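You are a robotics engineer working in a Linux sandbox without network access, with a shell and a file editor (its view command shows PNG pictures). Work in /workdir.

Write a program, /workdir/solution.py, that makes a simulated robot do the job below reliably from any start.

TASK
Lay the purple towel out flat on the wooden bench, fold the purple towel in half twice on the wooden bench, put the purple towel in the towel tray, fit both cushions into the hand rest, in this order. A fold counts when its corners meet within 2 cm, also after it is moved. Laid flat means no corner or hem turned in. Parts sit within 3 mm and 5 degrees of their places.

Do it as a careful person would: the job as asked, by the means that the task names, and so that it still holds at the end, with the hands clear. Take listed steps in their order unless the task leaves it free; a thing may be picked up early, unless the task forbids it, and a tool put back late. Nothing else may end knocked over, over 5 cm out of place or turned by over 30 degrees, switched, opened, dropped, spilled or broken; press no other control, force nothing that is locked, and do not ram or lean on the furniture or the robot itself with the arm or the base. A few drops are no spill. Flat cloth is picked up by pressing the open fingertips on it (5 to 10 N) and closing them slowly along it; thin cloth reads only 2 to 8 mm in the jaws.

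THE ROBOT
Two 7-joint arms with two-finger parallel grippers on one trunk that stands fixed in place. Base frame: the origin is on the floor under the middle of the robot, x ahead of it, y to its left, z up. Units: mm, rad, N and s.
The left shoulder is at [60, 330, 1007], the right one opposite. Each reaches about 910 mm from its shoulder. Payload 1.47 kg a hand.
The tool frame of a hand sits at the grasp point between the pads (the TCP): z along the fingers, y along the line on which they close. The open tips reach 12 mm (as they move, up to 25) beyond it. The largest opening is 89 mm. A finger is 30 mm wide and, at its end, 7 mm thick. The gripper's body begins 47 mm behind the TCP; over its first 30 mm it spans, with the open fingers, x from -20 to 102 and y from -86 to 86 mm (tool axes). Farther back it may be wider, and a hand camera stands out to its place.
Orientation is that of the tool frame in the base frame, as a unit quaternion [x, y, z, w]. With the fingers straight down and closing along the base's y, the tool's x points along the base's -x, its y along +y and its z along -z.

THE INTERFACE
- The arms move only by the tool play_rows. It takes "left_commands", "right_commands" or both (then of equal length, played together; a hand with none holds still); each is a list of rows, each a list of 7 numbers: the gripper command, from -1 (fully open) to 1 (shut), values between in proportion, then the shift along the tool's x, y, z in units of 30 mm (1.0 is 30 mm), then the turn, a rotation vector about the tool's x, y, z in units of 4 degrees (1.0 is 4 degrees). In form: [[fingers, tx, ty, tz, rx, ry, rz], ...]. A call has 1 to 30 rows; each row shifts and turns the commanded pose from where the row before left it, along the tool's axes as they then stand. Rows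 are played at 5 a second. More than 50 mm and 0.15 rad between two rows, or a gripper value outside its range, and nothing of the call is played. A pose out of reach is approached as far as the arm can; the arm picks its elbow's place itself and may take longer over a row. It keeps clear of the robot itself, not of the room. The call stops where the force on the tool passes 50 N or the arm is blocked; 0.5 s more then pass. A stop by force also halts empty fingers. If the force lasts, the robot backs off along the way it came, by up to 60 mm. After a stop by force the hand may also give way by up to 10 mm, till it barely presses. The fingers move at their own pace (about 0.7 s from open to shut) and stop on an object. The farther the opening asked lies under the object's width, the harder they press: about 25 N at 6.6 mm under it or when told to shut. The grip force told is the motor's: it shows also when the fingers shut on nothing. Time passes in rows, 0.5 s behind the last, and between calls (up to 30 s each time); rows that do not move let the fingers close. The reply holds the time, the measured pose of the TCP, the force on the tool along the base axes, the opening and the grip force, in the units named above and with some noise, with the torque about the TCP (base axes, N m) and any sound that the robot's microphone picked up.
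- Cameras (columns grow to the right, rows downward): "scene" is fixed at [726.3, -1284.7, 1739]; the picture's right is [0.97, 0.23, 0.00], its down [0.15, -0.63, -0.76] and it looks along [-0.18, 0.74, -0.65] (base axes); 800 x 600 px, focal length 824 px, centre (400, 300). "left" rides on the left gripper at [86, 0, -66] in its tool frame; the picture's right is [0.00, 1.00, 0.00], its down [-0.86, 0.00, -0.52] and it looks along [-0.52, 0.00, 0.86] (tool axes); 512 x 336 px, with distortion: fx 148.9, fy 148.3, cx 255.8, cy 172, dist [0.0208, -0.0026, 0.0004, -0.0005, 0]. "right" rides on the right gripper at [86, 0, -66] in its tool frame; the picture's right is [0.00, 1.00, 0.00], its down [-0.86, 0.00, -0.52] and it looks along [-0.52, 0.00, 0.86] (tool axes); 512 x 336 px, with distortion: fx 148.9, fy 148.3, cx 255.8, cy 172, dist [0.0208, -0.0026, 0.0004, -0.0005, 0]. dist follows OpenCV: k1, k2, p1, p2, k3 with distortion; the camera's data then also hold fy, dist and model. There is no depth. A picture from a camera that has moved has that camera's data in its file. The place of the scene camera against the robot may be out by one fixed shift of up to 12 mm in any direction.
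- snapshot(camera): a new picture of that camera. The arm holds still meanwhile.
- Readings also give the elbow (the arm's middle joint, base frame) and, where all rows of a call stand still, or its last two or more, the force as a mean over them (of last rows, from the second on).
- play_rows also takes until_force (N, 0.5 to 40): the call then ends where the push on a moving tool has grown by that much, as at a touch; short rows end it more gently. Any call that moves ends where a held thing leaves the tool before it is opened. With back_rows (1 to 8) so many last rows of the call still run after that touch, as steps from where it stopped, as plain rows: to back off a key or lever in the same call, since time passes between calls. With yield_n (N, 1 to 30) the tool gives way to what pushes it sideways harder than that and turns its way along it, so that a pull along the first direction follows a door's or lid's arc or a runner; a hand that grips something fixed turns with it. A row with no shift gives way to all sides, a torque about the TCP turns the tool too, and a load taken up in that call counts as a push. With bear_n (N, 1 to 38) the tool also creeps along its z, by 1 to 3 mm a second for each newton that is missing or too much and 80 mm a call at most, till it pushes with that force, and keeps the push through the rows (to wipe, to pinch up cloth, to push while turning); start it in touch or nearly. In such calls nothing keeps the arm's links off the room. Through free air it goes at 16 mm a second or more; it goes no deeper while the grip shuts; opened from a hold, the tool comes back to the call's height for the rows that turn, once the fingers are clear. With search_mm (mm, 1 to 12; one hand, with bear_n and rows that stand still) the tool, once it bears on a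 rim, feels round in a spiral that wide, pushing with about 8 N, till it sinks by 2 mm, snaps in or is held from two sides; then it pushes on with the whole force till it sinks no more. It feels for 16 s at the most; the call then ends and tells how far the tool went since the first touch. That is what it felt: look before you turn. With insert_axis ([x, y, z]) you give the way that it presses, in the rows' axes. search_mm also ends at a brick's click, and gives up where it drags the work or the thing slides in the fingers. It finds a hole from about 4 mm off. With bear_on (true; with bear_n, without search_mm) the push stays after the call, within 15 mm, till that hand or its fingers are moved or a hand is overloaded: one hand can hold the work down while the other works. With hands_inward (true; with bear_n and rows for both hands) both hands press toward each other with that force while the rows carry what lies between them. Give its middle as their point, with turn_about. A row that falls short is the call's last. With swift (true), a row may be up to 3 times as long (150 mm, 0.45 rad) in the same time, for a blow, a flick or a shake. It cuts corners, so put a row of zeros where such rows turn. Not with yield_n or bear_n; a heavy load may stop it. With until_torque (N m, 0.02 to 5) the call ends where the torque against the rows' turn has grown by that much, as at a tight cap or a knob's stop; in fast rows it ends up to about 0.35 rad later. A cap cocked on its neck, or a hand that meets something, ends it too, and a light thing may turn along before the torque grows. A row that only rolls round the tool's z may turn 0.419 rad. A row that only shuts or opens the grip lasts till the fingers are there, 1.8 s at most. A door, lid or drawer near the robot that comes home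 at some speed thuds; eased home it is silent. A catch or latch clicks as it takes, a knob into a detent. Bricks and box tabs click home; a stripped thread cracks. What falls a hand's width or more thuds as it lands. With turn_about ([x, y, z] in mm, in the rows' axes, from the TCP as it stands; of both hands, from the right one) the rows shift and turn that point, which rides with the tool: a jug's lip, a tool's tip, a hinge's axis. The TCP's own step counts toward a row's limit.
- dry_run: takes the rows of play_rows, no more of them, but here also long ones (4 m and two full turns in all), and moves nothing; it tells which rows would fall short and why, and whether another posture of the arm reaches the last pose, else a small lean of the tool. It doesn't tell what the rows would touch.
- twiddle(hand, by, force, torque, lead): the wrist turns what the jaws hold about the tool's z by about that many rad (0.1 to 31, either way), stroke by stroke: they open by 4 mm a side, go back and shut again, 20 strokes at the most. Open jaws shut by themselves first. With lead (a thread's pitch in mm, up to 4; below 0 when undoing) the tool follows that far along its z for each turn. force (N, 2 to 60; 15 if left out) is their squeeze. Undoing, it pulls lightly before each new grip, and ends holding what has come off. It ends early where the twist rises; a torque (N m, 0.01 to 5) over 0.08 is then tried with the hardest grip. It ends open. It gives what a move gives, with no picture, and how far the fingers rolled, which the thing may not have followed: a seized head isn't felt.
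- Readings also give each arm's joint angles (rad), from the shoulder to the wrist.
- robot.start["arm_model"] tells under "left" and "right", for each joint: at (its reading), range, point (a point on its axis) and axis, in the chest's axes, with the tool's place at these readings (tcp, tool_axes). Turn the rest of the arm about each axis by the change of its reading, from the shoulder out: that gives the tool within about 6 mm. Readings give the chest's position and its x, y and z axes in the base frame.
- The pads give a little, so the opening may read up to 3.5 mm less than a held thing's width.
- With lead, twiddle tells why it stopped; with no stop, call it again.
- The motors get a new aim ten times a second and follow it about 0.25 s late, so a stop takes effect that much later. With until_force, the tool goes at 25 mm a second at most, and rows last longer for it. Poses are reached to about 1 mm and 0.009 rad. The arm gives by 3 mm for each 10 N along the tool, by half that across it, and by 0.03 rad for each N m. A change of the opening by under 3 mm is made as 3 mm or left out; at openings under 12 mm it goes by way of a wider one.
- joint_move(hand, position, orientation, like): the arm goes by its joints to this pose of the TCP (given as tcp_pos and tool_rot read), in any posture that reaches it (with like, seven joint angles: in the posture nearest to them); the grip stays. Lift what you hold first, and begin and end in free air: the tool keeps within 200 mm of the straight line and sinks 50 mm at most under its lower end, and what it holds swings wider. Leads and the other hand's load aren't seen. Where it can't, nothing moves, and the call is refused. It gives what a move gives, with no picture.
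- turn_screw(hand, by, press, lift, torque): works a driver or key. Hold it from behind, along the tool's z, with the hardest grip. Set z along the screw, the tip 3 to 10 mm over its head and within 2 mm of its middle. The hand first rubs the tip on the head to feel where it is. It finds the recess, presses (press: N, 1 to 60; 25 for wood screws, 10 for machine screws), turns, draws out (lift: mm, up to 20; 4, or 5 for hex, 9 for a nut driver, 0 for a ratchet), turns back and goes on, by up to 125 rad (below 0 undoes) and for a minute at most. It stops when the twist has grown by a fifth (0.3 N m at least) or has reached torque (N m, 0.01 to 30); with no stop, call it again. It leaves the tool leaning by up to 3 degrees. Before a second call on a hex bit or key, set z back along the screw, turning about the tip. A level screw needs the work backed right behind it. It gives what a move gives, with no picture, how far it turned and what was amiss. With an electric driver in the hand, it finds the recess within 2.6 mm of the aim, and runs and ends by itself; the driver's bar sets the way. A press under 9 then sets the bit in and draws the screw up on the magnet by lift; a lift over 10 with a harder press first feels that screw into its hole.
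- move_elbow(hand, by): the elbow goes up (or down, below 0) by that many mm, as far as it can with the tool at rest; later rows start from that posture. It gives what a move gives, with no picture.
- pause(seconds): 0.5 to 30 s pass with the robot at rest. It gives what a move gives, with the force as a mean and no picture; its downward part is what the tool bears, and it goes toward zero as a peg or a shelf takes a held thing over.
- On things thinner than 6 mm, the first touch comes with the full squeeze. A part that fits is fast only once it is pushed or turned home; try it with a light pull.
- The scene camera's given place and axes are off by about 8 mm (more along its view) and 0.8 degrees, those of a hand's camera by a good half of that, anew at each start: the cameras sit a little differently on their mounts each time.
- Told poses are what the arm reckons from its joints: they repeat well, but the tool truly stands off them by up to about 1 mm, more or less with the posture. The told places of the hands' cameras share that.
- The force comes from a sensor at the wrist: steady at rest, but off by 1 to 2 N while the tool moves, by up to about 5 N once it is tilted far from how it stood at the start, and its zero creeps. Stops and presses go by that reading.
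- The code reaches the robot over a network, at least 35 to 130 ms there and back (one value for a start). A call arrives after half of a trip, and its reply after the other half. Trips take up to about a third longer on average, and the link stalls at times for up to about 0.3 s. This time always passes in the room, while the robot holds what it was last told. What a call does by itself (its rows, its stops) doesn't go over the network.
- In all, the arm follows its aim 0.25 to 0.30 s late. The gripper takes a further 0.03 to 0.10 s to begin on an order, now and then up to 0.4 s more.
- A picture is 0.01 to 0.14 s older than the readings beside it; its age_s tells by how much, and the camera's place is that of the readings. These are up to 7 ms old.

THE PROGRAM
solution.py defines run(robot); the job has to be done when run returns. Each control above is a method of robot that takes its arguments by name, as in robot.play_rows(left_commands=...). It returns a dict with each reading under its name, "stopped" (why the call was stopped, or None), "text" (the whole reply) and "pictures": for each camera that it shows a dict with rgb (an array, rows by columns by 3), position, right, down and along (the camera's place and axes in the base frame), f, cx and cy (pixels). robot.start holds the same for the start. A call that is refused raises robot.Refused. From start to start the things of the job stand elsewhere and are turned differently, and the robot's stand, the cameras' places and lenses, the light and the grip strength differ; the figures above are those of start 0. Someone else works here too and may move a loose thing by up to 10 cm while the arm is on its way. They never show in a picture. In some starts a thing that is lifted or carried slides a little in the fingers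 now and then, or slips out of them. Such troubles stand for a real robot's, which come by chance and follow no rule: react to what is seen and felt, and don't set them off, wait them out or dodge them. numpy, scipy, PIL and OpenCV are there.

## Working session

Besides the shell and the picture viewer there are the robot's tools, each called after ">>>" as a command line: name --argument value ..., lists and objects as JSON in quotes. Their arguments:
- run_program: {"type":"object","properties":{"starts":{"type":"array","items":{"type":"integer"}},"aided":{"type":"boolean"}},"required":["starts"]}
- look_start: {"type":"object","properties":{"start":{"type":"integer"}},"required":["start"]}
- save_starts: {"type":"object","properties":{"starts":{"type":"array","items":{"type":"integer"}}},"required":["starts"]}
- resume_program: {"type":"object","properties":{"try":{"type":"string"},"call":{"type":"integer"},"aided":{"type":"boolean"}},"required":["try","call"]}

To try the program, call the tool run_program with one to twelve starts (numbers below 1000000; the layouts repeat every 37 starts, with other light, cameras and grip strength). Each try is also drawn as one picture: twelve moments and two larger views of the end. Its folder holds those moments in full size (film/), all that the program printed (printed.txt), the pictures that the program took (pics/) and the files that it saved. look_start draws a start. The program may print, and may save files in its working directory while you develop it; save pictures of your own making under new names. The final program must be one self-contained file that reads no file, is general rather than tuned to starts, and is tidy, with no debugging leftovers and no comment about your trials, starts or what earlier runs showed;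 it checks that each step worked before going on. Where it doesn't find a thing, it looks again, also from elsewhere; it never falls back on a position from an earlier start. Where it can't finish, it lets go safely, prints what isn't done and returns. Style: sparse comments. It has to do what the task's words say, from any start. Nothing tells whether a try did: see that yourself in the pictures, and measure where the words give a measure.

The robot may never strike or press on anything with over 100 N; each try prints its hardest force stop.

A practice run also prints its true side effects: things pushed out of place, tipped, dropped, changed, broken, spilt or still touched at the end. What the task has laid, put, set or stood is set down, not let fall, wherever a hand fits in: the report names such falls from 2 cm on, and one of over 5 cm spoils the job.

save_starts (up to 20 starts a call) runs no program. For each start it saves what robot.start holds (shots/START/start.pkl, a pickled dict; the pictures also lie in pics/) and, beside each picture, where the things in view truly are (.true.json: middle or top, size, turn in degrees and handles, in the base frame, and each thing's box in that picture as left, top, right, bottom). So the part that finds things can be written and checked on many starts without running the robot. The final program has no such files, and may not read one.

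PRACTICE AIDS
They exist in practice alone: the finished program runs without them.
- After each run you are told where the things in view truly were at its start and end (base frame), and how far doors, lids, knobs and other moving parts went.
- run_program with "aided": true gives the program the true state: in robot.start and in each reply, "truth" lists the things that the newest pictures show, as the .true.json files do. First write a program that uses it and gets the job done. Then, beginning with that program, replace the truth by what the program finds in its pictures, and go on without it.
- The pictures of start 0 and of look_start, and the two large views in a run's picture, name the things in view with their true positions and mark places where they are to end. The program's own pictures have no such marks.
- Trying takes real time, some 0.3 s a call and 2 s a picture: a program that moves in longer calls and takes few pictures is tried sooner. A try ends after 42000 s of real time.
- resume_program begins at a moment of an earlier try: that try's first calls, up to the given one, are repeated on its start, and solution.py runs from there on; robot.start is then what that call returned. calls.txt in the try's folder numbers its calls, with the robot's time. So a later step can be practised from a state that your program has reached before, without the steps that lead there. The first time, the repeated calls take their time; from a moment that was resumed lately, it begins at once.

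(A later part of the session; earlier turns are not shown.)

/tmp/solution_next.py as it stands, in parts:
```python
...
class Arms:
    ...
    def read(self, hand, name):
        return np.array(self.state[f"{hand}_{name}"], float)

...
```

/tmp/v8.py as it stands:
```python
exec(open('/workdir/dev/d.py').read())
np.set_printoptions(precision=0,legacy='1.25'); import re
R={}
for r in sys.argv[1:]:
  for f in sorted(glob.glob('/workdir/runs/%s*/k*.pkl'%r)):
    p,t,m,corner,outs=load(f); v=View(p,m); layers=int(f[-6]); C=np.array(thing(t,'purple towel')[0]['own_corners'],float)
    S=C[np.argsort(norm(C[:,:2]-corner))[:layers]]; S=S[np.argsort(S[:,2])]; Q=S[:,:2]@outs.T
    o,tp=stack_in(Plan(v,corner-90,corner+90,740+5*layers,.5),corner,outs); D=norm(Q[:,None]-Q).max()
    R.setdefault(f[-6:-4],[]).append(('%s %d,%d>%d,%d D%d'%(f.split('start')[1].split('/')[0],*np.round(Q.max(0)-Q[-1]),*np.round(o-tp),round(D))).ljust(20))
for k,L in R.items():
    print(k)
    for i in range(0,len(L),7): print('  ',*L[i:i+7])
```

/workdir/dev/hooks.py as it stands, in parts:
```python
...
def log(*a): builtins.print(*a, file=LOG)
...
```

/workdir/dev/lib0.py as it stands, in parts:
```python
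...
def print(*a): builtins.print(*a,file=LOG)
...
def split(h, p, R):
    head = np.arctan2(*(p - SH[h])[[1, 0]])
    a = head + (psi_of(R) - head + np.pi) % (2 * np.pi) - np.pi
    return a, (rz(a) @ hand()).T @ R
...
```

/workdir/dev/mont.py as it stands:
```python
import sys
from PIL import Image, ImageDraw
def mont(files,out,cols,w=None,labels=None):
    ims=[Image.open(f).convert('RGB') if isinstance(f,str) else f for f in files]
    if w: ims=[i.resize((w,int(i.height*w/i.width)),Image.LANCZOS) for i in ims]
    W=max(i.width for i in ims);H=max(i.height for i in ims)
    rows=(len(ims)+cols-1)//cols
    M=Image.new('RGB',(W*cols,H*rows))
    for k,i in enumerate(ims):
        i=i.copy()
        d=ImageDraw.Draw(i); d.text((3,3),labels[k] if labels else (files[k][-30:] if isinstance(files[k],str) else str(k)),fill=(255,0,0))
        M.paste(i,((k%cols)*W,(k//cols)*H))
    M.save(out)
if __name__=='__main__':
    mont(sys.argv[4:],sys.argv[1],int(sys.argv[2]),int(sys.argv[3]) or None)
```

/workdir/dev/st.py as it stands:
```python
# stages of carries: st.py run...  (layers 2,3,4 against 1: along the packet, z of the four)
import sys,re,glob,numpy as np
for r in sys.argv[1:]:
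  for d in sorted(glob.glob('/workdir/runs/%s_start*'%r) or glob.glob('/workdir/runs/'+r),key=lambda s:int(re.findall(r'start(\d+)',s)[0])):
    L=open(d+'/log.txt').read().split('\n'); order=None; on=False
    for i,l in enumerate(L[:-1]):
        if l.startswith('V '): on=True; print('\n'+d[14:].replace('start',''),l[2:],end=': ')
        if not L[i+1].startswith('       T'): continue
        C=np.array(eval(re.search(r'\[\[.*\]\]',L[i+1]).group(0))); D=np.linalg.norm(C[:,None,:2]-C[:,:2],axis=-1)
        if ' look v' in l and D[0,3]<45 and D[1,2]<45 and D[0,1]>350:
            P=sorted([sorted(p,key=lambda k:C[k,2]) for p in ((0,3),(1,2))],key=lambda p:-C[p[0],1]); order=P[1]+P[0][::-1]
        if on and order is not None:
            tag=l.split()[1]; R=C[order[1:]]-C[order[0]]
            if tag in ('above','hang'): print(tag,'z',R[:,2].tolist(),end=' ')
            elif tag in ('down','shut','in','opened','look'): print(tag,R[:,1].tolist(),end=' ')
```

>>> run_program --starts '[0,3,6,10,9,17,28,33,23,63,71,24]' --aided true

```text
start 0: the program ran to its end; ended at 198 s after 112 calls; force stops 0; side effects: none; picture: runs/061_start0/film.png
truly, at the start (base frame, mm): purple towel middle [491.0, 141.0, 762.0], its own corners [[407.0, 194.0, 743.0], [494.0, 86.0, 743.0], [607.0, 109.0, 743.0], [438.0, 219.0, 755.0]], 26% lying open; wooden bench top [730.0, -145.0, 740.0], turned 90.0 degrees; mani tray top [500.0, -501.0, 744.0], turned -94.0 degrees; hand rest middle [845.0, -401.0, 769.0], turned -79.0 degrees; cushion middle [708.0, -434.0, 756.0], turned -70.0 degrees; cushion middle [711.0, -568.0, 756.0], turned -34.0 degrees; towel tray middle [500.0, -501.0, 751.0], turned -94.0 degrees
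truly, at the end (base frame, mm): purple towel middle [471.0, 5.0, 751.0], its own corners [[466.0, -196.0, 748.0], [412.0, 56.0, 745.0], [412.0, 113.0, 744.0], [447.0, -181.0, 751.0]], 42% lying open; wooden bench top [730.0, -145.0, 740.0], turned 90.0 degrees; mani tray top [500.0, -501.0, 744.0], turned -94.0 degrees; hand rest middle [845.0, -401.0, 769.0], turned -79.0 degrees; cushion middle [708.0, -434.0, 756.0], turned -70.0 degrees; cushion middle [711.0, -568.0, 756.0], turned -34.0 degrees; towel tray middle [500.0, -501.0, 751.0], turned -94.0 degrees
Stopped (time): the towel is not folded twice and in its tray, and the cushions are not both in the hand rest.

start 3: the program ran to its end; ended at 184 s after 103 calls; force stops 0; side effects: none; picture: runs/061_start3/film.png
truly, at the start (base frame, mm): purple towel middle [473.0, 315.0, 763.0], its own corners [[389.0, 372.0, 743.0], [473.0, 262.0, 743.0], [588.0, 283.0, 743.0], [430.0, 395.0, 749.0]], 25% lying open; wooden bench top [630.0, -45.0, 740.0], turned 90.0 degrees; mani tray top [404.0, -390.0, 744.0], turned -93.0 degrees; hand rest middle [698.0, -374.0, 769.0], turned -96.0 degrees; cushion middle [597.0, -315.0, 756.0], turned -84.0 degrees; cushion middle [589.0, -460.0, 756.0], turned -90.0 degrees; towel tray middle [404.0, -390.0, 751.0], turned -93.0 degrees
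truly, at the end (base frame, mm): purple towel middle [475.0, -74.0, 753.0], its own corners [[408.0, -172.0, 755.0], [410.0, -168.0, 749.0], [409.0, -159.0, 743.0], [411.0, -156.0, 773.0]], 27% lying open; wooden bench top [630.0, -45.0, 740.0], turned 90.0 degrees; mani tray top [404.0, -390.0, 744.0], turned -93.0 degrees; hand rest middle [698.0, -374.0, 769.0], turned -96.0 degrees; cushion middle [597.0, -315.0, 756.0], turned -84.0 degrees; cushion middle [589.0, -460.0, 756.0], turned -90.0 degrees; towel tray middle [404.0, -390.0, 751.0], turned -93.0 degrees
Stopped (time): the towel is not folded twice and in its tray, and the cushions are not both in the hand rest.

start 6: the program ran to its end; ended at 260 s after 140 calls; force stops 0; side effects: none; picture: runs/061_start6/film.png
truly, at the start (base frame, mm): purple towel middle [505.0, 283.0, 761.0], its own corners [[425.0, 347.0, 743.0], [492.0, 228.0, 743.0], [610.0, 222.0, 743.0], [519.0, 432.0, 743.0]], 29% lying open; wooden bench top [730.0, -95.0, 740.0], turned 90.0 degrees; mani tray top [504.0, -473.0, 744.0], turned -92.0 degrees; hand rest middle [846.0, -408.0, 769.0], turned 37.0 degrees; cushion middle [692.0, -368.0, 756.0], turned -80.0 degrees; cushion middle [693.0, -515.0, 756.0], turned -84.0 degrees; towel tray middle [504.0, -473.0, 751.0], turned -92.0 degrees
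truly, at the end (base frame, mm): purple towel middle [500.0, -464.0, 758.0], its own corners [[399.0, -401.0, 759.0], [401.0, -404.0, 753.0], [412.0, -400.0, 747.0], [412.0, -409.0, 767.0]], 25% lying open; wooden bench top [730.0, -95.0, 740.0], turned 90.0 degrees; mani tray top [504.0, -473.0, 744.0], turned -92.0 degrees; hand rest middle [846.0, -408.0, 769.0], turned 37.0 degrees; cushion middle [692.0, -368.0, 756.0], turned -80.0 degrees; cushion middle [693.0, -515.0, 756.0], turned -84.0 degrees; towel tray middle [504.0, -473.0, 751.0], turned -92.0 degrees

start 10: the program ran to its end; ended at 254 s after 141 calls; force stops 0; side effects: none; picture: runs/061_start10/film.png
truly, at the start (base frame, mm): purple towel middle [433.0, 198.0, 763.0], its own corners [[352.0, 258.0, 743.0], [432.0, 145.0, 743.0], [546.0, 176.0, 746.0], [390.0, 277.0, 750.0]], 25% lying open; wooden bench top [680.0, -145.0, 740.0], turned 90.0 degrees; mani tray top [466.0, -504.0, 744.0], turned -90.0 degrees; hand rest middle [757.0, -530.0, 769.0], turned -100.0 degrees; cushion middle [653.0, -440.0, 756.0], turned -87.0 degrees; cushion middle [655.0, -569.0, 756.0], turned -87.0 degrees; towel tray middle [466.0, -504.0, 751.0], turned -90.0 degrees
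truly, at the end (base frame, mm): purple towel middle [460.0, -503.0, 758.0], its own corners [[360.0, -442.0, 757.0], [367.0, -445.0, 752.0], [370.0, -435.0, 747.0], [378.0, -439.0, 768.0]], 26% lying open; wooden bench top [680.0, -145.0, 740.0], turned 90.0 degrees; mani tray top [466.0, -504.0, 744.0], turned -90.0 degrees; hand rest middle [757.0, -530.0, 769.0], turned -100.0 degrees; cushion middle [653.0, -440.0, 756.0], turned -87.0 degrees; cushion middle [655.0, -569.0, 756.0], turned -87.0 degrees; towel tray middle [466.0, -504.0, 751.0], turned -90.0 degrees

start 9: the program ran to its end; ended at 298 s after 152 calls; force stops 0; side effects: none; picture: runs/061_start9/film.png
truly, at the start (base frame, mm): purple towel middle [481.0, 165.0, 761.0], its own corners [[418.0, 242.0, 743.0], [457.0, 109.0, 743.0], [576.0, 89.0, 743.0], [512.0, 314.0, 744.0]], 29% lying open; wooden bench top [730.0, -145.0, 740.0], turned 90.0 degrees; mani tray top [487.0, -515.0, 744.0], turned -93.0 degrees; hand rest middle [835.0, -424.0, 769.0], turned -178.0 degrees; cushion middle [689.0, -468.0, 756.0], turned -87.0 degrees; cushion middle [698.0, -580.0, 756.0], turned 22.0 degrees; towel tray middle [487.0, -515.0, 751.0], turned -93.0 degrees
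truly, at the end (base frame, mm): purple towel middle [485.0, -512.0, 758.0], its own corners [[399.0, -437.0, 753.0], [393.0, -436.0, 762.0], [404.0, -443.0, 770.0], [405.0, -434.0, 747.0]], 25% lying open; wooden bench top [730.0, -145.0, 740.0], turned 90.0 degrees; mani tray top [487.0, -515.0, 744.0], turned -93.0 degrees; hand rest middle [835.0, -424.0, 769.0], turned -178.0 degrees; cushion middle [689.0, -468.0, 756.0], turned -87.0 degrees; cushion middle [698.0, -580.0, 756.0], turned 22.0 degrees; towel tray middle [487.0, -515.0, 751.0], turned -93.0 degrees

start 17: the program ran to its end; ended at 184 s after 88 calls; force stops 0; side effects: none; picture: runs/061_start17/film.png
truly, at the start (base frame, mm): purple towel middle [458.0, 207.0, 762.0], its own corners [[377.0, 268.0, 743.0], [456.0, 155.0, 743.0], [568.0, 192.0, 743.0], [422.0, 286.0, 756.0]], 25% lying open; wooden bench top [630.0, -145.0, 740.0], turned 90.0 degrees; mani tray top [407.0, -512.0, 744.0], turned -95.0 degrees; hand rest middle [740.0, -446.0, 769.0], turned -137.0 degrees; cushion middle [595.0, -430.0, 756.0], turned -90.0 degrees; cushion middle [595.0, -550.0, 756.0], turned -90.0 degrees; towel tray middle [407.0, -512.0, 751.0], turned -95.0 degrees
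truly, at the end (base frame, mm): purple towel middle [568.0, 18.0, 744.0], its own corners [[717.0, 189.0, 745.0], [695.0, -59.0, 753.0], [424.0, -63.0, 749.0], [451.0, 205.0, 751.0]], 83% lying open; wooden bench top [630.0, -145.0, 740.0], turned 90.0 degrees; mani tray top [407.0, -512.0, 744.0], turned -95.0 degrees; hand rest middle [740.0, -446.0, 769.0], turned -137.0 degrees; cushion middle [595.0, -430.0, 756.0], turned -90.0 degrees; cushion middle [595.0, -550.0, 756.0], turned -90.0 degrees; towel tray middle [407.0, -512.0, 751.0], turned -95.0 degrees
Stopped (time): the towel is not folded twice and in its tray, and the cushions are not both in the hand rest.

start 28: the program ran to its end; ended at 283 s after 146 calls; force stops 0; side effects: none; picture: runs/061_start28/film.png
truly, at the start (base frame, mm): purple towel middle [476.0, 199.0, 762.0], its own corners [[392.0, 253.0, 743.0], [479.0, 146.0, 743.0], [592.0, 173.0, 744.0], [424.0, 276.0, 750.0]], 25% lying open; wooden bench top [630.0, -145.0, 740.0], turned 90.0 degrees; mani tray top [378.0, -513.0, 744.0], turned -93.0 degrees; hand rest middle [742.0, -401.0, 769.0], turned -107.0 degrees; cushion middle [599.0, -429.0, 756.0], turned -105.0 degrees; cushion middle [610.0, -576.0, 756.0], turned -52.0 degrees; towel tray middle [378.0, -513.0, 751.0], turned -93.0 degrees
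truly, at the end (base frame, mm): purple towel middle [371.0, -510.0, 758.0], its own corners [[281.0, -444.0, 747.0], [293.0, -447.0, 773.0], [275.0, -440.0, 759.0], [280.0, -440.0, 752.0]], 26% lying open; wooden bench top [630.0, -145.0, 740.0], turned 90.0 degrees; mani tray top [378.0, -513.0, 744.0], turned -93.0 degrees; hand rest middle [742.0, -401.0, 769.0], turned -107.0 degrees; cushion middle [599.0, -429.0, 756.0], turned -105.0 degrees; cushion middle [610.0, -576.0, 756.0], turned -52.0 degrees; towel tray middle [378.0, -513.0, 751.0], turned -93.0 degrees
Stopped (once): the towel is not folded twice and in its tray, and the cushions are not both in the hand rest.

start 33: the program ran to its end; ended at 241 s after 128 calls; force stops 0; side effects: none; picture: runs/061_start33/film.png
truly, at the start (base frame, mm): purple towel middle [500.0, 375.0, 762.0], its own corners [[429.0, 444.0, 743.0], [489.0, 320.0, 743.0], [604.0, 308.0, 743.0], [468.0, 460.0, 748.0]], 26% lying open; wooden bench top [730.0, 5.0, 740.0], turned 90.0 degrees; mani tray top [506.0, -354.0, 744.0], turned -92.0 degrees; hand rest middle [838.0, -376.0, 769.0], turned 74.0 degrees; cushion middle [725.0, -272.0, 756.0], turned -95.0 degrees; cushion middle [719.0, -387.0, 756.0], turned -82.0 degrees; towel tray middle [506.0, -354.0, 751.0], turned -92.0 degrees
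truly, at the end (base frame, mm): purple towel middle [504.0, -354.0, 758.0], its own corners [[409.0, -282.0, 759.0], [412.0, -290.0, 753.0], [417.0, -290.0, 747.0], [424.0, -285.0, 772.0]], 25% lying open; wooden bench top [730.0, 5.0, 740.0], turned 90.0 degrees; mani tray top [506.0, -354.0, 744.0], turned -92.0 degrees; hand rest middle [838.0, -376.0, 769.0], turned 74.0 degrees; cushion middle [725.0, -272.0, 756.0], turned -95.0 degrees; cushion middle [719.0, -387.0, 756.0], turned -82.0 degrees; towel tray middle [506.0, -354.0, 751.0], turned -92.0 degrees

start 23: the program ran to its end; ended at 244 s after 125 calls; force stops 0; side effects: none; picture: runs/061_start23/film.png
truly, at the start (base frame, mm): purple towel middle [426.0, 240.0, 763.0], its own corners [[365.0, 317.0, 743.0], [407.0, 186.0, 742.0], [525.0, 183.0, 743.0], [408.0, 331.0, 753.0]], 25% lying open; wooden bench top [630.0, -95.0, 740.0], turned 90.0 degrees; mani tray top [398.0, -441.0, 744.0], turned -94.0 degrees; hand rest middle [721.0, -521.0, 769.0], turned -95.0 degrees; cushion middle [590.0, -345.0, 756.0], turned -93.0 degrees; cushion middle [621.0, -476.0, 756.0], turned -95.0 degrees; towel tray middle [398.0, -441.0, 751.0], turned -94.0 degrees
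truly, at the end (base frame, mm): purple towel middle [389.0, -441.0, 759.0], its own corners [[302.0, -369.0, 757.0], [298.0, -378.0, 752.0], [304.0, -364.0, 747.0], [318.0, -369.0, 768.0]], 24% lying open; wooden bench top [630.0, -95.0, 740.0], turned 90.0 degrees; mani tray top [398.0, -441.0, 744.0], turned -94.0 degrees; hand rest middle [721.0, -521.0, 769.0], turned -95.0 degrees; cushion middle [590.0, -345.0, 756.0], turned -93.0 degrees; cushion middle [621.0, -476.0, 756.0], turned -95.0 degrees; towel tray middle [398.0, -441.0, 751.0], turned -94.0 degrees

start 63: the program ran to its end; ended at 279 s after 144 calls; force stops 0; side effects: none; picture: runs/061_start63/film.png
truly, at the start (base frame, mm): purple towel middle [491.0, 193.0, 762.0], its own corners [[408.0, 249.0, 743.0], [491.0, 139.0, 743.0], [605.0, 165.0, 744.0], [443.0, 268.0, 759.0]], 25% lying open; wooden bench top [680.0, -145.0, 740.0], turned 90.0 degrees; mani tray top [452.0, -517.0, 744.0], turned -91.0 degrees; hand rest middle [769.0, -447.0, 769.0], turned -94.0 degrees; cushion middle [644.0, -380.0, 756.0], turned 89.0 degrees; cushion middle [664.0, -575.0, 756.0], turned -77.0 degrees; towel tray middle [452.0, -517.0, 751.0], turned -91.0 degrees
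truly, at the end (base frame, mm): purple towel middle [448.0, -512.0, 758.0], its own corners [[366.0, -448.0, 769.0], [363.0, -442.0, 747.0], [357.0, -444.0, 752.0], [355.0, -442.0, 758.0]], 25% lying open; wooden bench top [680.0, -145.0, 740.0], turned 90.0 degrees; mani tray top [452.0, -517.0, 744.0], turned -91.0 degrees; hand rest middle [769.0, -447.0, 769.0], turned -94.0 degrees; cushion middle [644.0, -380.0, 756.0], turned 89.0 degrees; cushion middle [664.0, -575.0, 756.0], turned -77.0 degrees; towel tray middle [452.0, -517.0, 751.0], turned -91.0 degrees

start 71: the program ran to its end; ended at 185 s after 103 calls; force stops 0; side effects: none; picture: runs/061_start71/film.png
truly, at the start (base frame, mm): purple towel middle [449.0, 349.0, 762.0], its own corners [[384.0, 421.0, 743.0], [432.0, 295.0, 743.0], [554.0, 284.0, 746.0], [462.0, 498.0, 743.0]], 28% lying open; wooden bench top [730.0, 5.0, 740.0], turned 90.0 degrees; mani tray top [485.0, -363.0, 744.0], turned -87.0 degrees; hand rest middle [838.0, -241.0, 769.0], turned 43.0 degrees; cushion middle [681.0, -250.0, 756.0], turned -109.0 degrees; cushion middle [713.0, -420.0, 756.0], turned -83.0 degrees; towel tray middle [485.0, -363.0, 751.0], turned -87.0 degrees
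truly, at the end (base frame, mm): purple towel middle [477.0, -65.0, 753.0], its own corners [[404.0, -161.0, 750.0], [404.0, -146.0, 748.0], [404.0, -141.0, 743.0], [404.0, -130.0, 769.0]], 27% lying open; wooden bench top [730.0, 5.0, 740.0], turned 90.0 degrees; mani tray top [485.0, -363.0, 744.0], turned -87.0 degrees; hand rest middle [838.0, -241.0, 769.0], turned 43.0 degrees; cushion middle [681.0, -250.0, 756.0], turned -109.0 degrees; cushion middle [713.0, -420.0, 756.0], turned -83.0 degrees; towel tray middle [485.0, -363.0, 751.0], turned -87.0 degrees
Stopped (time): the towel is not folded twice and in its tray, and the cushions are not both in the hand rest.

start 24: the program ran to its end; ended at 184 s after 105 calls; force stops 0; side effects: none; picture: runs/061_start24/film.png
truly, at the start (base frame, mm): purple towel middle [452.0, 279.0, 763.0], its own corners [[380.0, 347.0, 743.0], [443.0, 226.0, 743.0], [558.0, 220.0, 743.0], [422.0, 364.0, 752.0]], 25% lying open; wooden bench top [680.0, -95.0, 740.0], turned 90.0 degrees; mani tray top [455.0, -467.0, 744.0], turned -93.0 degrees; hand rest middle [794.0, -458.0, 769.0], turned -71.0 degrees; cushion middle [650.0, -378.0, 756.0], turned -108.0 degrees; cushion middle [671.0, -515.0, 756.0], turned -108.0 degrees; towel tray middle [455.0, -467.0, 751.0], turned -93.0 degrees
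truly, at the end (base frame, mm): purple towel middle [466.0, -97.0, 753.0], its own corners [[408.0, -201.0, 755.0], [405.0, -188.0, 747.0], [398.0, -184.0, 743.0], [399.0, -164.0, 766.0]], 27% lying open; wooden bench top [680.0, -95.0, 740.0], turned 90.0 degrees; mani tray top [455.0, -467.0, 744.0], turned -93.0 degrees; hand rest middle [794.0, -458.0, 769.0], turned -71.0 degrees; cushion middle [650.0, -378.0, 756.0], turned -108.0 degrees; cushion middle [671.0, -515.0, 756.0], turned -108.0 degrees; towel tray middle [455.0, -467.0, 751.0], turned -93.0 degrees
Stopped (time): the towel is not folded twice and in its tray, and the cushions are not both in the hand rest.
```

```bash
cd /workdir && python3 /tmp/st.py 061; python3 /tmp/v8.py 061; python3 /tmp/f1.py 061 | grep '^061\|^mean\|^sd'; for d in runs/061_start*; do echo $d "$(grep -a 'check right 4\|spoilt' $d/log.txt | cut -c3-60 | tr '\n' '|')"; done
```

```text
061  6 | 10  3 -8/ -2  1 -9 |  8  4-12/ -6  3 -1 | 10  5-16/ -6  7  5 | 10  3-18/ -6  4 -4 |18 None 
061  9 |  6  9-12/  3 -4 -3 |  7  8-13/  1  1  2 |  7 11-13/ -2  2  8 |  4  6-13/ -3 -1 -4 |14 None 
061 10 |  5 12-17/ -3 -2  1 |  4 12-18/ -3 -2 11 |  3  8-22/ -5  9 17 |  2  6-20/ -9  4  5 |20 None 
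061 23 |  8 -1 -7/ -1  3 -1 |  7  0-11/ -4  4  7 |  4 -1-15/-11 13 10 |  4 -3-16/-15  9  2 |22 None 
061 28 |  0  8-15/  4 -6 -3 |  2  4-18/  4 -3  4 |  2  6-18/  6  1 10 |  2  5-22/  5 -1 -1 |22 None 
061 33 |  7  9-18/ -1  4 -5 |  6 10-19/ -1  7  3 |  5 10-17/ -1 12 12 |  5  4-15/ -1  8 -1 |15 None 
061 63 |  6  9-14/  2 -5 -3 |  7  3-11/  0 -5  7 |  7  5-12/ -2  3  8 |  6  2-12/ -3  2 -4 |13 None 
2l
   0 6,0>0,2 D8         10 9,0>0,0 D11       23 13,0>12,2 D13     24 0,0>0,0 D4        28 8,0>7,0 D9        3 0,9>0,0 D11        33 0,8>0,0 D11      
   6 0,11>0,0 D14       63 8,0>0,0 D9        71 6,0>5,0 D9        9 9,0>7,0 D11       
2r
   0 0,2>0,0 D5         10 0,1>0,1 D6        23 0,0>0,4 D7        24 0,0>0,0 D21       28 0,0>0,0 D3        3 0,3>0,0 D9         33 0,2>0,0 D7       
   6 0,4>0,2 D10        63 0,0>0,0 D8        71 0,1>0,0 D4        9 0,0>0,0 D6        
4l
   0 20,0>21,0 D20      10 17,4>16,0 D17     23 8,1>12,0 D8       24 36,0>0,0 D38      28 15,9>12,1 D15     3 16,2>22,1 D16      33 18,4>18,0 D19    
   6 8,10>14,6 D13      63 14,8>12,6 D15     71 31,0>35,0 D31     9 12,7>12,6 D15     
4r
   10 20,1>20,2 D20     10 18,4>18,3 D18     23 19,4>15,4 D22     28 21,5>21,3 D22     28 18,6>19,4 D19     33 15,3>16,0 D15     6 17,7>16,7 D18     
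   6 13,9>13,10 D15     63 11,6>0,6 D13      9 12,8>13,12 D14     9 11,9>12,12 D13    
061   0 lean 22   4.8   4.4   4  -0  29  19  31  -4  -6  15  12  -1 |   4.8   4.8   7   2  15  11  26   3  -5  18   3  -0
061  10 lean 22   3.6   3.2   7  -0  14  14  30  -5 -10  11   4   1 |   4.0   4.0   6  -1  30  16  25   2  -6   7   3   0
061  23 lean 22   4.7   4.7  10   2   3   7  27  -1 -13  19  10   2 |   4.0   3.6   9  -0  24  12  21   1  -7   8   3  -0
061  24 lean 22   4.3   4.3   4   1  16   7  29  -4  -0  10   4   7 |   4.3   4.3   7   0  25   7  33 -21  -1  23   3  -1
061  28 lean 22   4.5   4.5  11   1   7   9  33  -5  -8  10   3  -1 |   3.2   2.9   0   0  23  21  23  -3  -0   9   3   0
061   3 lean 22   4.8   4.8   6   0  11  14  31  -8  -8   9   9  -1 |   4.8   4.8   9   2   2   4  24   4  -9  16   6   0
061  33 lean 22   4.4   4.4   6   1  15  13  30  -7  -9   9   9  -0 |   4.4   4.4  10   2   3   7  25   3  -7  14   5   0
061   6 lean 22   4.4   4.4   7   0  10   4  39 -10  -9  10  11   0 |   6.0   4.8   9   3   4   5  21   5  -9  14   3   0
061  63 lean 22   4.4   4.4   9   1   3   3  29  -2  -8  20   3   0 |   4.8   4.4  12   2   7   7  27  -0  -8   9   3  -1
061  71 lean 22   4.4   4.4   6   1  16  14  30  -7  -6  11   8  -1 |   4.8   4.4  15   3   3   3  26   1  -4  15   5   0
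061   9 lean 22   4.3   4.1   7  -0  29  11  33  -6  -9  10   3  -1 |   4.3   4.1   8   2   2   7  24  -2  -6  11   3  -1
mean [ 4.42  4.33  6.91  0.57 13.91 10.45 31.04 -5.43 -7.9  12.18  6.91  0.4 ]
sd   [0.31 0.4  2.12 0.69 8.39 4.68 3.2  2.48 3.03 3.79 3.37 2.26]
mean [ 4.49  4.23  8.48  1.4  12.55  9.09 25.04 -0.77 -5.54 13.09  3.64 -0.32]
sd   [ 0.67  0.55  3.45  1.25 10.51  5.21  3.01  6.75  2.73  4.64  1.07  0.44]
runs/061_start0 spoilt 1|
runs/061_start10 check right 4 [19.5  2. ] 16.5|check right 4 [17.5  3. ] 15.5|
runs/061_start17 
runs/061_start23 check right 4 [15.   3.5] 12.0|
runs/061_start24 spoilt 1|
runs/061_start28 check right 4 [21.  3.] 19.0|check right 4 [19.5  4. ] 17.5|
runs/061_start3 spoilt 1|
runs/061_start33 check right 4 [16.5  0. ] 14.0|
runs/061_start6 check right 4 [16.  7.] 13.0|check right 4 [13.   9.5] 0.0|
runs/061_start63 check right 4 [0.  6.5] 13.0|
runs/061_start71 spoilt 1|
runs/061_start9 check right 4 [13.  11.5] 13.5|check right 4 [12.5 11.5] 12.0|
```

```bash
cd /workdir && for s in 24 71; do echo == $s; grep -a -B42 'spoilt' runs/061_start$s/log.txt | cut -c1-200 | grep -av '^\* raise'; done; ls runs/061_start24 runs/061_start23; cat dev/d.py
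```

```text
== 24
* mate {'left': array([435.9, 238.6]), 'right': array([ 430.8, -151.5])} [array([ 6.1, -7.9]), array([-3.4, -1.6])]
[71] down t=141.8 wall=772 l [467.6 218.2 783.   86.5  22.1  -1.4] sw5 F[-0.8 -4.   4.2] w4.3 g28 r [ 450.2 -148.9  778.8  -90.2   21.6   -0.6] sw3 F[0.  4.  0.2] w4.3 g28
       T [[473, 231, 771], [451, -152, 776], [441, -152, 743], [435, 242, 744]] open 0.47 top 776
* mate {'left': array([434.6, 238.9]), 'right': array([ 430.8, -151.5])} [array([-1.2,  0.3]), array([-0. ,  0.3])]
[74] drawn t=142.9 wall=781 l [466.4 219.2 782.6  86.4  22.   -1.3] sw5 F[-1.6 -3.7  4.7] w4.3 g28 r [ 450.6 -147.6  781.7  -90.7   21.9   -0.1] sw3 F[0.3 3.4 0.4] w4.3 g28
       T [[472, 232, 771], [452, -151, 779], [440, -153, 743], [435, 242, 744]] open 0.47 top 779
[75] opened t=145.0 wall=795 l [444.7 222.8 787.4  87.   21.9  -0.7] sw4 F[ 0.1  0.  -0.1] w55.2 g0 r [ 431.  -147.4  789.1  -90.3   21.9   -0.5] sw2 F[ 0.1 -0.1 -0.1] w54.5 g0
       T [[438, 243, 750], [418, -149, 763], [439, -148, 743], [442, 243, 744]] open 0.50 top 773
[76] released t=146.8 wall=800 l [436.  224.1 863.   86.4  -0.1  -0.2] sw1 F[-0.1  0.   0.2] w55.2 g0 r [ 422.7 -147.3  863.9  -90.6    0.1    0.1] sw0 F[-0.4  0.2 -0.4] w54.5 g0
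       T [[438, 243, 750], [418, -149, 763], [439, -148, 743], [442, 243, 744]] open 0.50 top 773
* check left 2 [0. 0.] [ 3.  -1.5]
* check right 2 [0. 0.] [ 0. 12.]
[84] look v05 area 0.51 [([411, -166], 0.38), ([547, -161], 0.16), ([579, 240], 0.34), ([437, 245], 0.83)]
       T [[438, 243, 750], [418, -149, 763], [439, -148, 743], [442, 243, 744]] open 0.50 top 773
* sides [414.  135.9 405.7 142.7] 6.5 1.03
* force 9
[88] press t=161.2 wall=843 l [466.  226.1 766.3  -3.4   0.   -2.5] sw1 F[-2.4 -0.6  7.7] w57.5 g2
       T [[439, 243, 749], [418, -149, 763], [439, -148, 743], [443, 242, 744]] open 0.50 top 773
[90] shut t=163.9 wall=876 l [467.6 201.6 771.2  -3.    0.5  -2.7] sw1 F[1.1 1.5 8.4] w11.6 g28
       T [[440, 208, 758], [417, -144, 767], [431, -144, 743], [445, 209, 743]] open 0.48 top 774
* lean 18
[92] down t=168.7 wall=941 l [ 444.4 -135.6  781.3   -3.4    0.7   18.4] sw11 F[-1.9  0.2  9.8] w7.6 g21
       T [[423, -130, 773], [415, -148, 748], [410, -143, 743], [423, -121, 757]] open 0.24 top 814
* stripe 99 64.90998029110573 -16.97062812667301
* mate {'left': array([ 414.7, -149.7])} [array([ 0.8, 14. ])]
[94] down t=170.3 wall=964 l [ 451.3 -115.1  781.4   -2.9    1.1   17.8] sw10 F[0.4 2.5 8.1] w7.1 g20
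       T [[431, -109, 774], [414, -150, 748], [408, -147, 743], [431, -102, 756]] open 0.24 top 796
* stripe 99 49.74846632201659 -15.972105468980565
* mate {'left': array([ 414.6, -150.7])} [array([ 0.8, 14.1])]
[96] down t=172.1 wall=992 l [ 450.4 -104.1  782.    -3.4    1.    18.2] sw10 F[0.3 2.8 8. ] w7.1 g20
       T [[430, -98, 774], [407, -146, 748], [401, -143, 743], [429, -90, 757]] open 0.24 top 794
* stripe 99 None -17.052133523232676
* mate {'left': array([ 414.7, -149.6])} [array([ -1.1, -20.1])]
[98] drawn t=173.9 wall=1023 l [ 449.3 -123.7  781.7   -3.     0.8   17.8] sw11 F[0.4 2.6 8.8] w7.1 g20
       T [[429, -117, 774], [407, -167, 748], [401, -163, 743], [428, -110, 756]] open 0.25 top 793
[99] opened t=176.4 wall=1054 l [ 445.5 -152.4  779.9   -3.4    0.8   18.3] sw11 F[0.4 0.  0.3] w73.2 g0
       T [[413, -190, 785], [405, -189, 748], [398, -184, 743], [402, -163, 767]] open 0.27 top 787
[100] released t=177.9 wall=1067 l [ 444.7 -159.6  854.7   -3.1    0.2   -0.2] sw12 F[0.1 0.2 0. ] w73.2 g0
       T [[408, -201, 755], [405, -188, 747], [398, -184, 743], [399, -164, 766]] open 0.27 top 786
* check left 4 [0.  0.5] [20.5 13. ]
* spoilt 1
== 71
       T [[469, 221, 773], [458, -167, 760], [419, -158, 747], [435, 235, 751]] open 0.52 top 774
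* mate {'left': array([431.8, 236.9]), 'right': array([ 419.9, -157.6])} [array([-1.7, -1.9]), array([-6.2, -1.7])]
[70] drawn t=141.8 wall=807 l [463.8 214.8 781.3  89.8  22.   -0. ] sw5 F[-0.2 -3.  -0.3] w4.4 g28 r [ 441.2 -152.   781.6  -88.9   21.8    0.5] sw3 F[0.2 3.1 0.2] w4.4 g28
       T [[469, 220, 771], [452, -168, 760], [413, -158, 747], [443, 236, 751]] open 0.51 top 774
[71] opened t=144.5 wall=826 l [440.8 214.1 788.3  89.7  22.2  -0.4] sw4 F[ 0.3 -0.3 -0.1] w55.1 g0 r [ 418.4 -152.3  789.   -88.6   22.4    0.4] sw1 F[-0.2  0.6  0.3] w54.4 g0
       T [[435, 231, 751], [414, -162, 755], [413, -158, 745], [442, 237, 748]] open 0.52 top 759
[72] released t=146.2 wall=830 l [431.6 213.6 863.   89.4  -0.1   0.1] sw1 F[ 0.1 -0.2  0. ] w55.1 g0 r [ 409.7 -153.1  864.1  -89.2   -0.     0.2] sw1 F[ 0.   0.  -0.1] w54.4 g0
       T [[435, 231, 751], [414, -162, 755], [413, -158, 745], [442, 237, 748]] open 0.52 top 759
* check left 2 [5. 0.] [ 0.5 -5. ]
* check right 2 [0. 0.] [5.  5.5]
[82] look v05 area 0.50 [([410, -166], 0.73), ([550, -168], 0.76), ([576, 237], 0.23), ([436, 237], 0.87)]
       T [[435, 231, 751], [414, -162, 755], [413, -158, 745], [442, 237, 748]] open 0.52 top 759
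* sides [405.5 139.9 404.3 141.4] 4.4 1.03
* force 9
[86] press t=163.8 wall=882 l [463.9 220.2 765.2  -3.7  -0.2  -2.4] sw1 F[-2.  -1.1  6.6] w57.7 g2
       T [[436, 230, 753], [414, -162, 755], [413, -158, 745], [443, 236, 751]] open 0.52 top 759
[88] shut t=166.1 wall=912 l [465.8 195.3 771.2  -3.1   0.4  -2.1] sw1 F[ 1.5  2.3 10.9] w8.9 g28
       T [[444, 197, 781], [411, -157, 755], [410, -152, 745], [445, 199, 753]] open 0.48 top 781
* lean 18
[90] down t=170.6 wall=970 l [ 441.  -132.8  780.8   -3.8    0.8   17.9] sw10 F[-0.5 -2.   9.6] w7.0 g24
       T [[421, -134, 791], [409, -154, 750], [409, -150, 743], [420, -124, 765]] open 0.25 top 806
* stripe 99 62.322568467432184 -12.017258114263349
* mate {'left': array([ 411.2, -153.9])} [array([ 0.6, 10.8])]
[92] down t=172.1 wall=994 l [ 445.3 -118.6  780.5   -3.5    1.1   18.2] sw9 F[-0.8  0.7  4.4] w7.0 g24
       T [[425, -120, 791], [411, -151, 755], [411, -147, 747], [425, -110, 765]] open 0.25 top 795
* stripe 99 57.26759631557781 -14.043310523417432
* mate {'left': array([ 411.4, -151.8])} [array([0.4, 7.1])]
[94] down t=173.6 wall=1017 l [ 446.5 -112.1  781.5   -3.4    1.    17.9] sw9 F[-0.3 -0.2  4.4] w7.0 g24
       T [[426, -114, 792], [406, -146, 753], [407, -142, 747], [426, -104, 766]] open 0.25 top 794
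* stripe 99 53.15815756364763 -16.923061968215126
* mate {'left': array([ 411.5, -149. ])} [array([0.4, 7. ])]
[96] drawn t=174.8 wall=1036 l [ 446.8 -106.4  781.5   -3.4    1.    17.8] sw9 F[-0.1 -2.   3.2] w7.0 g24
       T [[426, -108, 791], [407, -144, 753], [407, -139, 746], [426, -98, 765]] open 0.25 top 794
[97] opened t=177.2 wall=1064 l [ 445.3 -133.1  782.4   -3.5    0.9   17.9] sw9 F[ 0.  -0.7  0.6] w74.4 g0
       T [[406, -161, 761], [404, -146, 750], [404, -141, 744], [405, -129, 769]] open 0.27 top 778
[98] released t=178.6 wall=1074 l [ 444.  -140.9  857.5   -3.4    0.1    0.1] sw10 F[ 0.1 -0.3 -0.2] w74.4 g0
       T [[404, -161, 750], [404, -146, 748], [404, -141, 743], [404, -130, 769]] open 0.27 top 776
* check left 4 [35.   0.5] [17.5  4. ]
* spoilt 1
runs/061_start23:
c01_press1l.pkl
c02_press1r.pkl
c03_shut1l.pkl
c04_shut1r.pkl
c05_press2l.pkl
c06_shut2l.pkl
calls.txt
d091_2l.pkl
film
film.png
k076_2l.pkl
k078_2r.pkl
k096_4l.pkl
k123_4r.pkl
log.txt
mount.pkl
p01_tray.pkl
pics
printed.txt
solution.py
v01.pkl
v02.pkl
v03.pkl
v04.pkl
v05.pkl
v06.pkl
v07.pkl

runs/061_start24:
c01_press1l.pkl
c02_press1r.pkl
c03_shut1l.pkl
c04_shut1r.pkl
c05_press2l.pkl
c06_shut2l.pkl
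calls.txt
d093_2l.pkl
d095_2l.pkl
d097_2l.pkl
film
film.png
k078_2l.pkl
k080_2r.pkl
k102_4l.pkl
log.txt
mount.pkl
pics
printed.txt
solution.py
v01.pkl
v02.pkl
v03.pkl
v04.pkl
v05.pkl
import sys,glob,pickle,os,json
sys.path.insert(0,'/workdir/dev')
for f in sorted(glob.glob('/workdir/src/[a-y]_*.py')): exec(compile(open(f).read(),f,'exec'))
P={}
def note(*a): pass
from PIL import Image
from mont import mont
np.set_printoptions(precision=2, suppress=True, linewidth=200)
def load(f): return pickle.load(open(f,'rb'))
def rect(v,c,half,z,res=0.5,yaw=0):
    hx,hy=(half,half) if np.isscalar(half) else half
    a,b=np.meshgrid(np.arange(-hx,hx,res),np.arange(hy,-hy,-res))
    Q=raised(np.array(c[:2])+a[...,None]*ray(yaw)+b[...,None]*ray(yaw+90),z)
    uv=v.project(Q).astype(np.float32)
    return np.clip(cv2.remap(v.rgb,uv[...,0],uv[...,1],cv2.INTER_CUBIC),0,255).astype(np.uint8)
def thing(t,n): return [o for o in t if o['name']==n]
def draw(t,truth=None,size=None,extra=()):
    pl=t.plan; im=np.clip(pl.rgb,0,255).astype(np.uint8)
    k=1.0
    im=np.ascontiguousarray(im[::-1,::-1]); H,W=im.shape[:2]
    def px(p): q=(np.array(p[:2])-pl.low)/pl.cell; return int(round(W-1-q[1])),int(round(H-1-q[0]))
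    for p in t.line[::2]:
        x,y=px(p); im[np.clip(y,0,H-1),np.clip(x,0,W-1)]=(255,0,0)
    for tp in t.tips:
        cv2.circle(im,px(tp.point),3,(0,255,0),1)
        if tp.sure>0.2: cv2.line(im,px(tp.point),px(tp.point+tp.hems[tp.long]*60*tp.sure),(0,160,0),3)
        cv2.putText(im,'%.2f %d'%(tp.grade,tp.angle),tuple(np.add(px(tp.point+tp.out*18),(-25,0)).tolist()),0,0.4,(0,0,0),1,cv2.LINE_AA)
        cv2.putText(im,'%d %d'%tuple(tp.runs),tuple(np.add(px(tp.point+tp.out*18),(-25,12)).tolist()),0,0.35,(0,0,120),1,cv2.LINE_AA)
    if truth:
        for o in thing(truth,'purple towel'):
            for i,c in enumerate(o['own_corners']):
                cv2.drawMarker(im,px(c),(0,0,255),cv2.MARKER_CROSS,7); cv2.putText(im,str(i),px(c),0,0.4,(0,255,255),1)
    for p in extra: cv2.circle(im,px(p),12,(255,255,0),4)
    return Image.fromarray(im)
```

```bash
cd /workdir && sed -n '/^def cloth_near/,$p' src/c_towel.py
```

```text
def cloth_near(view, z, guess, outs):
    """The spots of cloth round a corner, measured from it along the two ways out."""
    plan = Plan(view, guess - 60, guess + 60, z, 0.5)
    return (plan.xy[cloth_masks(plan)[0]] - guess) @ np.transpose(outs)


def hem_reach(spots, way, lane):
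    """How far the spots reach one way on a narrow lane; nan if it holds too few."""
    band = spots[(np.abs(spots[:, 1 - way] - lane) < 6) & (spots[:, way] < 35), way]
    return np.sort(band)[-96] + 0.5 if len(band) >= 400 else np.nan


def corner_in(view, z, guess, outs):
    """The towel's corner near a guess, from the reach of its two hems; the guess if they are not plain to see."""
    spots, reach = cloth_near(view, z, guess, outs), np.zeros(2)
    for way in (0, 1, 0, 1):
        reach[way] = hem_reach(spots, way, reach[1 - way] - 14)
    return guess + np.linalg.solve(outs, reach) if np.abs(reach).max() < 30 else guess


def stripe_in(plan, origin, along, near, far):
    """How far from the origin the last stripe crosses a lane between near and far, or None."""
    steps = np.arange(near, far, 0.5)
    lane = origin + steps[:, None, None] * along + np.arange(-8, 9)[:, None] * across(along)
    pale = plan.at(cloth_masks(plan)[1], lane).mean(1)
    bands = blobs(pale[None] > 0.4, 5)
    return max((np.average(steps, weights=pale * band[0]) for band in bands if band.sum() < 34), default=None)


def layer_ends(plan, corner, outs, way, aside):
    """Where the outermost and the top layer end along a lane; the top one's edge shows as a sharp shade."""
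    steps = np.arange(-60, 40, 0.5)
    lane = corner + steps[:, None, None] * outs[way] + (aside - np.arange(10))[:, None] * outs[1 - way]
    light, purple = (plan.at(layer, lane).mean(1) for layer in (plan.light, plan.purple))
    drop = light[:-8] - light[8:]
    edges = steps[4:-4][(drop > 0.1) & (drop == ndimage.maximum_filter1d(drop, 9))]
    last = max(steps[purple > 0.5], default=99)
    if abs(last) > 38.5:
        return 99, -99
    outer = max([last, *edges[edges < last + (15, 3)[way]]])
    return outer, min([outer, *edges[edges > outer - 45]])


def stack_in(plan, corner, outs):
    """How far the outermost and the top layer of a stack reach past a corner, at its short and its long hem."""
    outer, top = np.array([[0.0, 0], [-15, -15]])
    for way in (0, 1, 0, 1):
        outer[way], top[way] = layer_ends(plan, corner, outs, way, top[1 - way] - (5, 16)[way])
    return outer, top
```

```bash
cd /workdir && cat > /tmp/f2.py <<'E'
import sys,glob,re,ast,numpy as np
rows=[]
for r in sys.argv[1:]:
  for f in sorted(glob.glob('/workdir/runs/%s_start*/log.txt'%r)):
    L=open(f).read().split('\n'); s=f.split('start')[1].split('/')[0]
    def T(i): return np.array(ast.literal_eval(re.search(r'T (\[\[.*\]\])',L[i]).group(1)),float)
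    for i,l in enumerate(L):
        if not l.startswith('* lean'): continue
        j=max(k for k in range(i) if ' shut ' in L[k])
        if ' r [' in L[j]: continue
        try:
            d=next(k for k in range(i,i+30) if ' drawn ' in L[k]); e=next(k for k in range(i,i+30) if ' released ' in L[k]); p=max(k for k in range(j) if ' press ' in L[k])
            P0,S,D,E=T(p+1),T(j+1),T(d+1),T(e+1)
        except Exception: continue
        left=np.argsort(-P0[:,1])[:2]; right=np.argsort(P0[:,1])[:2]
        l1=right[np.argmin(P0[right,2])]; o=[l1,3-l1,(3-l1)^1,l1^1]
        cor=[np.array(re.findall(r'array\(\[([^\]]*)\]\)',x)[-1].split(','),float) for x in L[i:d] if x.startswith('* mate')]
        gaps=[x.split()[2:4] for x in L[i:d] if x.startswith('* stripe')]
        Fz=[float(re.search(r'F\[([^\]]*)\]',x).group(1).split()[2]) for x in L[i:d+1] if ' down ' in x or ' drawn ' in x]
        w=float(re.findall(r' w([\d.]+)',L[j])[0]); wd=float(re.findall(r' w([\d.]+)',L[d])[0])
        u=lambda C:np.diff(-C[o,1]); v=lambda C:np.diff(-C[o,0])
        rows.append((cor[0][1],'%s %3s w %4.1f %4.1f cor %-20s Fz %-18s pre3 %3.0f %3.0f  u %3.0f %3.0f %3.0f v %3.0f %3.0f %3.0f z %2.0f'%(r,s,w,wd,' '.join('%3.0f'%c[1] for c in cor),' '.join('%2.0f'%x for x in Fz),-(P0[o[3],1]-P0[o[2],1])*-1,v(P0)[2],*u(E),*v(E),E[o[3],2]-740)))
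for c,t in sorted(rows): print(t)
E
python3 /tmp/f2.py 043 059 060 061
```

```text
059 108 w 11.3  9.1 cor  -4                  Fz  7  4              pre3   7  -7  u   4   5 -15 v  -2  -2  -4 z 32
060   6 w  8.0  7.2 cor  -4                  Fz  4  2              pre3   8 -13  u   6   6  -7 v  -1   0 -15 z 25
061  28 w 12.5 12.2 cor  -3                  Fz  4  2              pre3   8  -4  u   0   8 -15 v   4  -6  -3 z 33
059  24 w  8.4  7.1 cor  -2                  Fz  7  3              pre3   3 -14  u   5   6 -10 v  -1   3 -16 z 25
060  33 w  9.6  7.6 cor  -1                  Fz  6  2              pre3   7 -12  u   4   4 -10 v  -2   1 -10 z 31
059 103 w 10.4  9.2 cor  -0                  Fz  5  4              pre3  11  -3  u   0   6 -12 v   5  -3   1 z 29
059 106 w 12.8 12.4 cor   0                  Fz  4  1              pre3   6  -5  u   7   4 -12 v   1   1  -4 z 29
061   6 w  8.4  7.2 cor   1                  Fz  5  2              pre3   9 -11  u  10   3  -8 v  -2   1  -9 z 31
043   9 w  8.0  7.1 cor   1                  Fz  3  2              pre3  20  -1  u   5   6 -11 v   3   4  -6 z 29
043   1 w  8.4  7.2 cor   1                  Fz  4  2              pre3  13 -11  u   9   1  -6 v  -1   7  -9 z 31
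061   9 w 13.2 12.7 cor   2                  Fz  2  1              pre3   9  -6  u   6   9 -12 v   3  -4  -3 z 28
043  14 w 12.0 10.4 cor   2                  Fz  6  3              pre3   7  -6  u   2   8 -13 v  -2   1  -4 z 29
043  23 w  8.3  7.2 cor   2                  Fz  4  2              pre3  11 -13  u  10  -1  -4 v  -2   5 -10 z 31
059 100 w 10.4  8.1 cor   3                  Fz  4  2              pre3   9  -9  u   4   7 -12 v  -1   1  -7 z 30
060  71 w  8.1  7.0 cor   3                  Fz  3  2              pre3  10 -11  u   6   7 -10 v  -2   0 -10 z 31
061  23 w  8.3  6.8 cor   3                  Fz  4  2              pre3  15  -4  u   8  -1  -7 v  -1   3  -1 z 28
059 109 w  8.6  7.0 cor   3                  Fz  5  2              pre3   8  -5  u   4   7 -11 v   0  -3  -4 z 28
043  18 w  8.4  7.2 cor   3                  Fz  6  3              pre3   7  -7  u   5   5 -14 v  -3   8  -6 z 34
061  63 w  7.6  7.2 cor   3                  Fz  4  4              pre3  10  -4  u   6   9 -14 v   2  -5  -3 z 29
060   0 w  9.2  7.7 cor   4                  Fz  6  4              pre3   6  -5  u  -2   9 -14 v   7  -5  -5 z 30
060  15 w 11.2 10.4 cor   5                  Fz  3  2              pre3   6 -10  u   5   9  -8 v  -1   3 -10 z 24
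060  17 w  7.9  7.2 cor   5                  Fz  6  2              pre3  12 -16  u   9   2  -6 v  -3   4 -14 z 32
059 101 w  8.0  7.2 cor   5                  Fz  5  4              pre3  10  -6  u   6   9 -12 v  -2  -7  -5 z 26
059  21 w  7.9  7.2 cor   5                  Fz  3  2              pre3  10 -16  u  11   2  -4 v  -3   3 -13 z 31
043  24 w 12.5  9.9 cor   5                  Fz  5  4              pre3   5  -7  u   4  11 -11 v   2   5  -5 z 29
043  21 w  8.8  7.2 cor   6                  Fz  4  2              pre3  10 -12  u   8   4  -8 v  -4  10  -6 z 32
061   3 w  9.2  7.7 cor   7   4              Fz  4  6  7           pre3   7  -9  u   9   4 -16 v  -1   2  -3 z 33
060   3 w  8.8  7.1 cor   7   3              Fz  4  6  3           pre3   6 -10  u  10  10 -19 v  -2  -3  -2 z 31
059  23 w  7.9  7.2 cor   8   4              Fz  4  6  3           pre3  12 -13  u   9   7 -14 v  -6   4  -8 z 30
060  14 w  8.7  7.3 cor   8   3              Fz  6  7  7           pre3  10  -2  u   5   7 -16 v  -1   1   3 z 29
061   0 w  8.8  7.7 cor   8   3              Fz  5  6  3           pre3   6  -5  u   6   9 -20 v   0  -1   2 z 27
061  10 w  9.2  8.1 cor   8   4              Fz  6  4  4           pre3  10  -5  u   5  12 -17 v  -3  -2   1 z 28
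043  20 w  8.2  7.0 cor  10   3              Fz  6  3  2           pre3   6  -9  u   4  11 -20 v  -1   6  -7 z 33
043  19 w  8.4  7.2 cor  10   4              Fz  4  3  3           pre3   9  -8  u  10   9 -18 v  -2   5   1 z 33
061  33 w  8.4  7.2 cor  10   3              Fz  5  3  2           pre3   8  -9  u   7   9 -18 v  -1   4  -5 z 34
059   9 w  8.0  7.1 cor  10   0              Fz  3  2  2           pre3   8 -11  u   9   4 -15 v  -5   4 -12 z 45
061  71 w  8.9  7.0 cor  11   7   7          Fz 10  4  4  3        pre3   6  -7  u   5  15 -31 v   0   0   0 z 29
059 105 w  8.4  7.1 cor  11   8   5          Fz  4  4  6  4        pre3   7 -12  u   7   0 -15 v  -2   5  -8 z 46
060  28 w  8.3  7.0 cor  12   0              Fz  4  3  2           pre3  10 -13  u   9   0 -15 v  -2   7 -12 z 47
059 107 w  8.3  7.0 cor  12   4              Fz  3  4  3           pre3   8 -10  u   7   7 -12 v  -4   2  -4 z 32
061  24 w 11.6  7.1 cor  14  14 -20          Fz 10  8  8  9        pre3  -1  -4  u   4  13 -37 v  -7  -3   9 z 26
```

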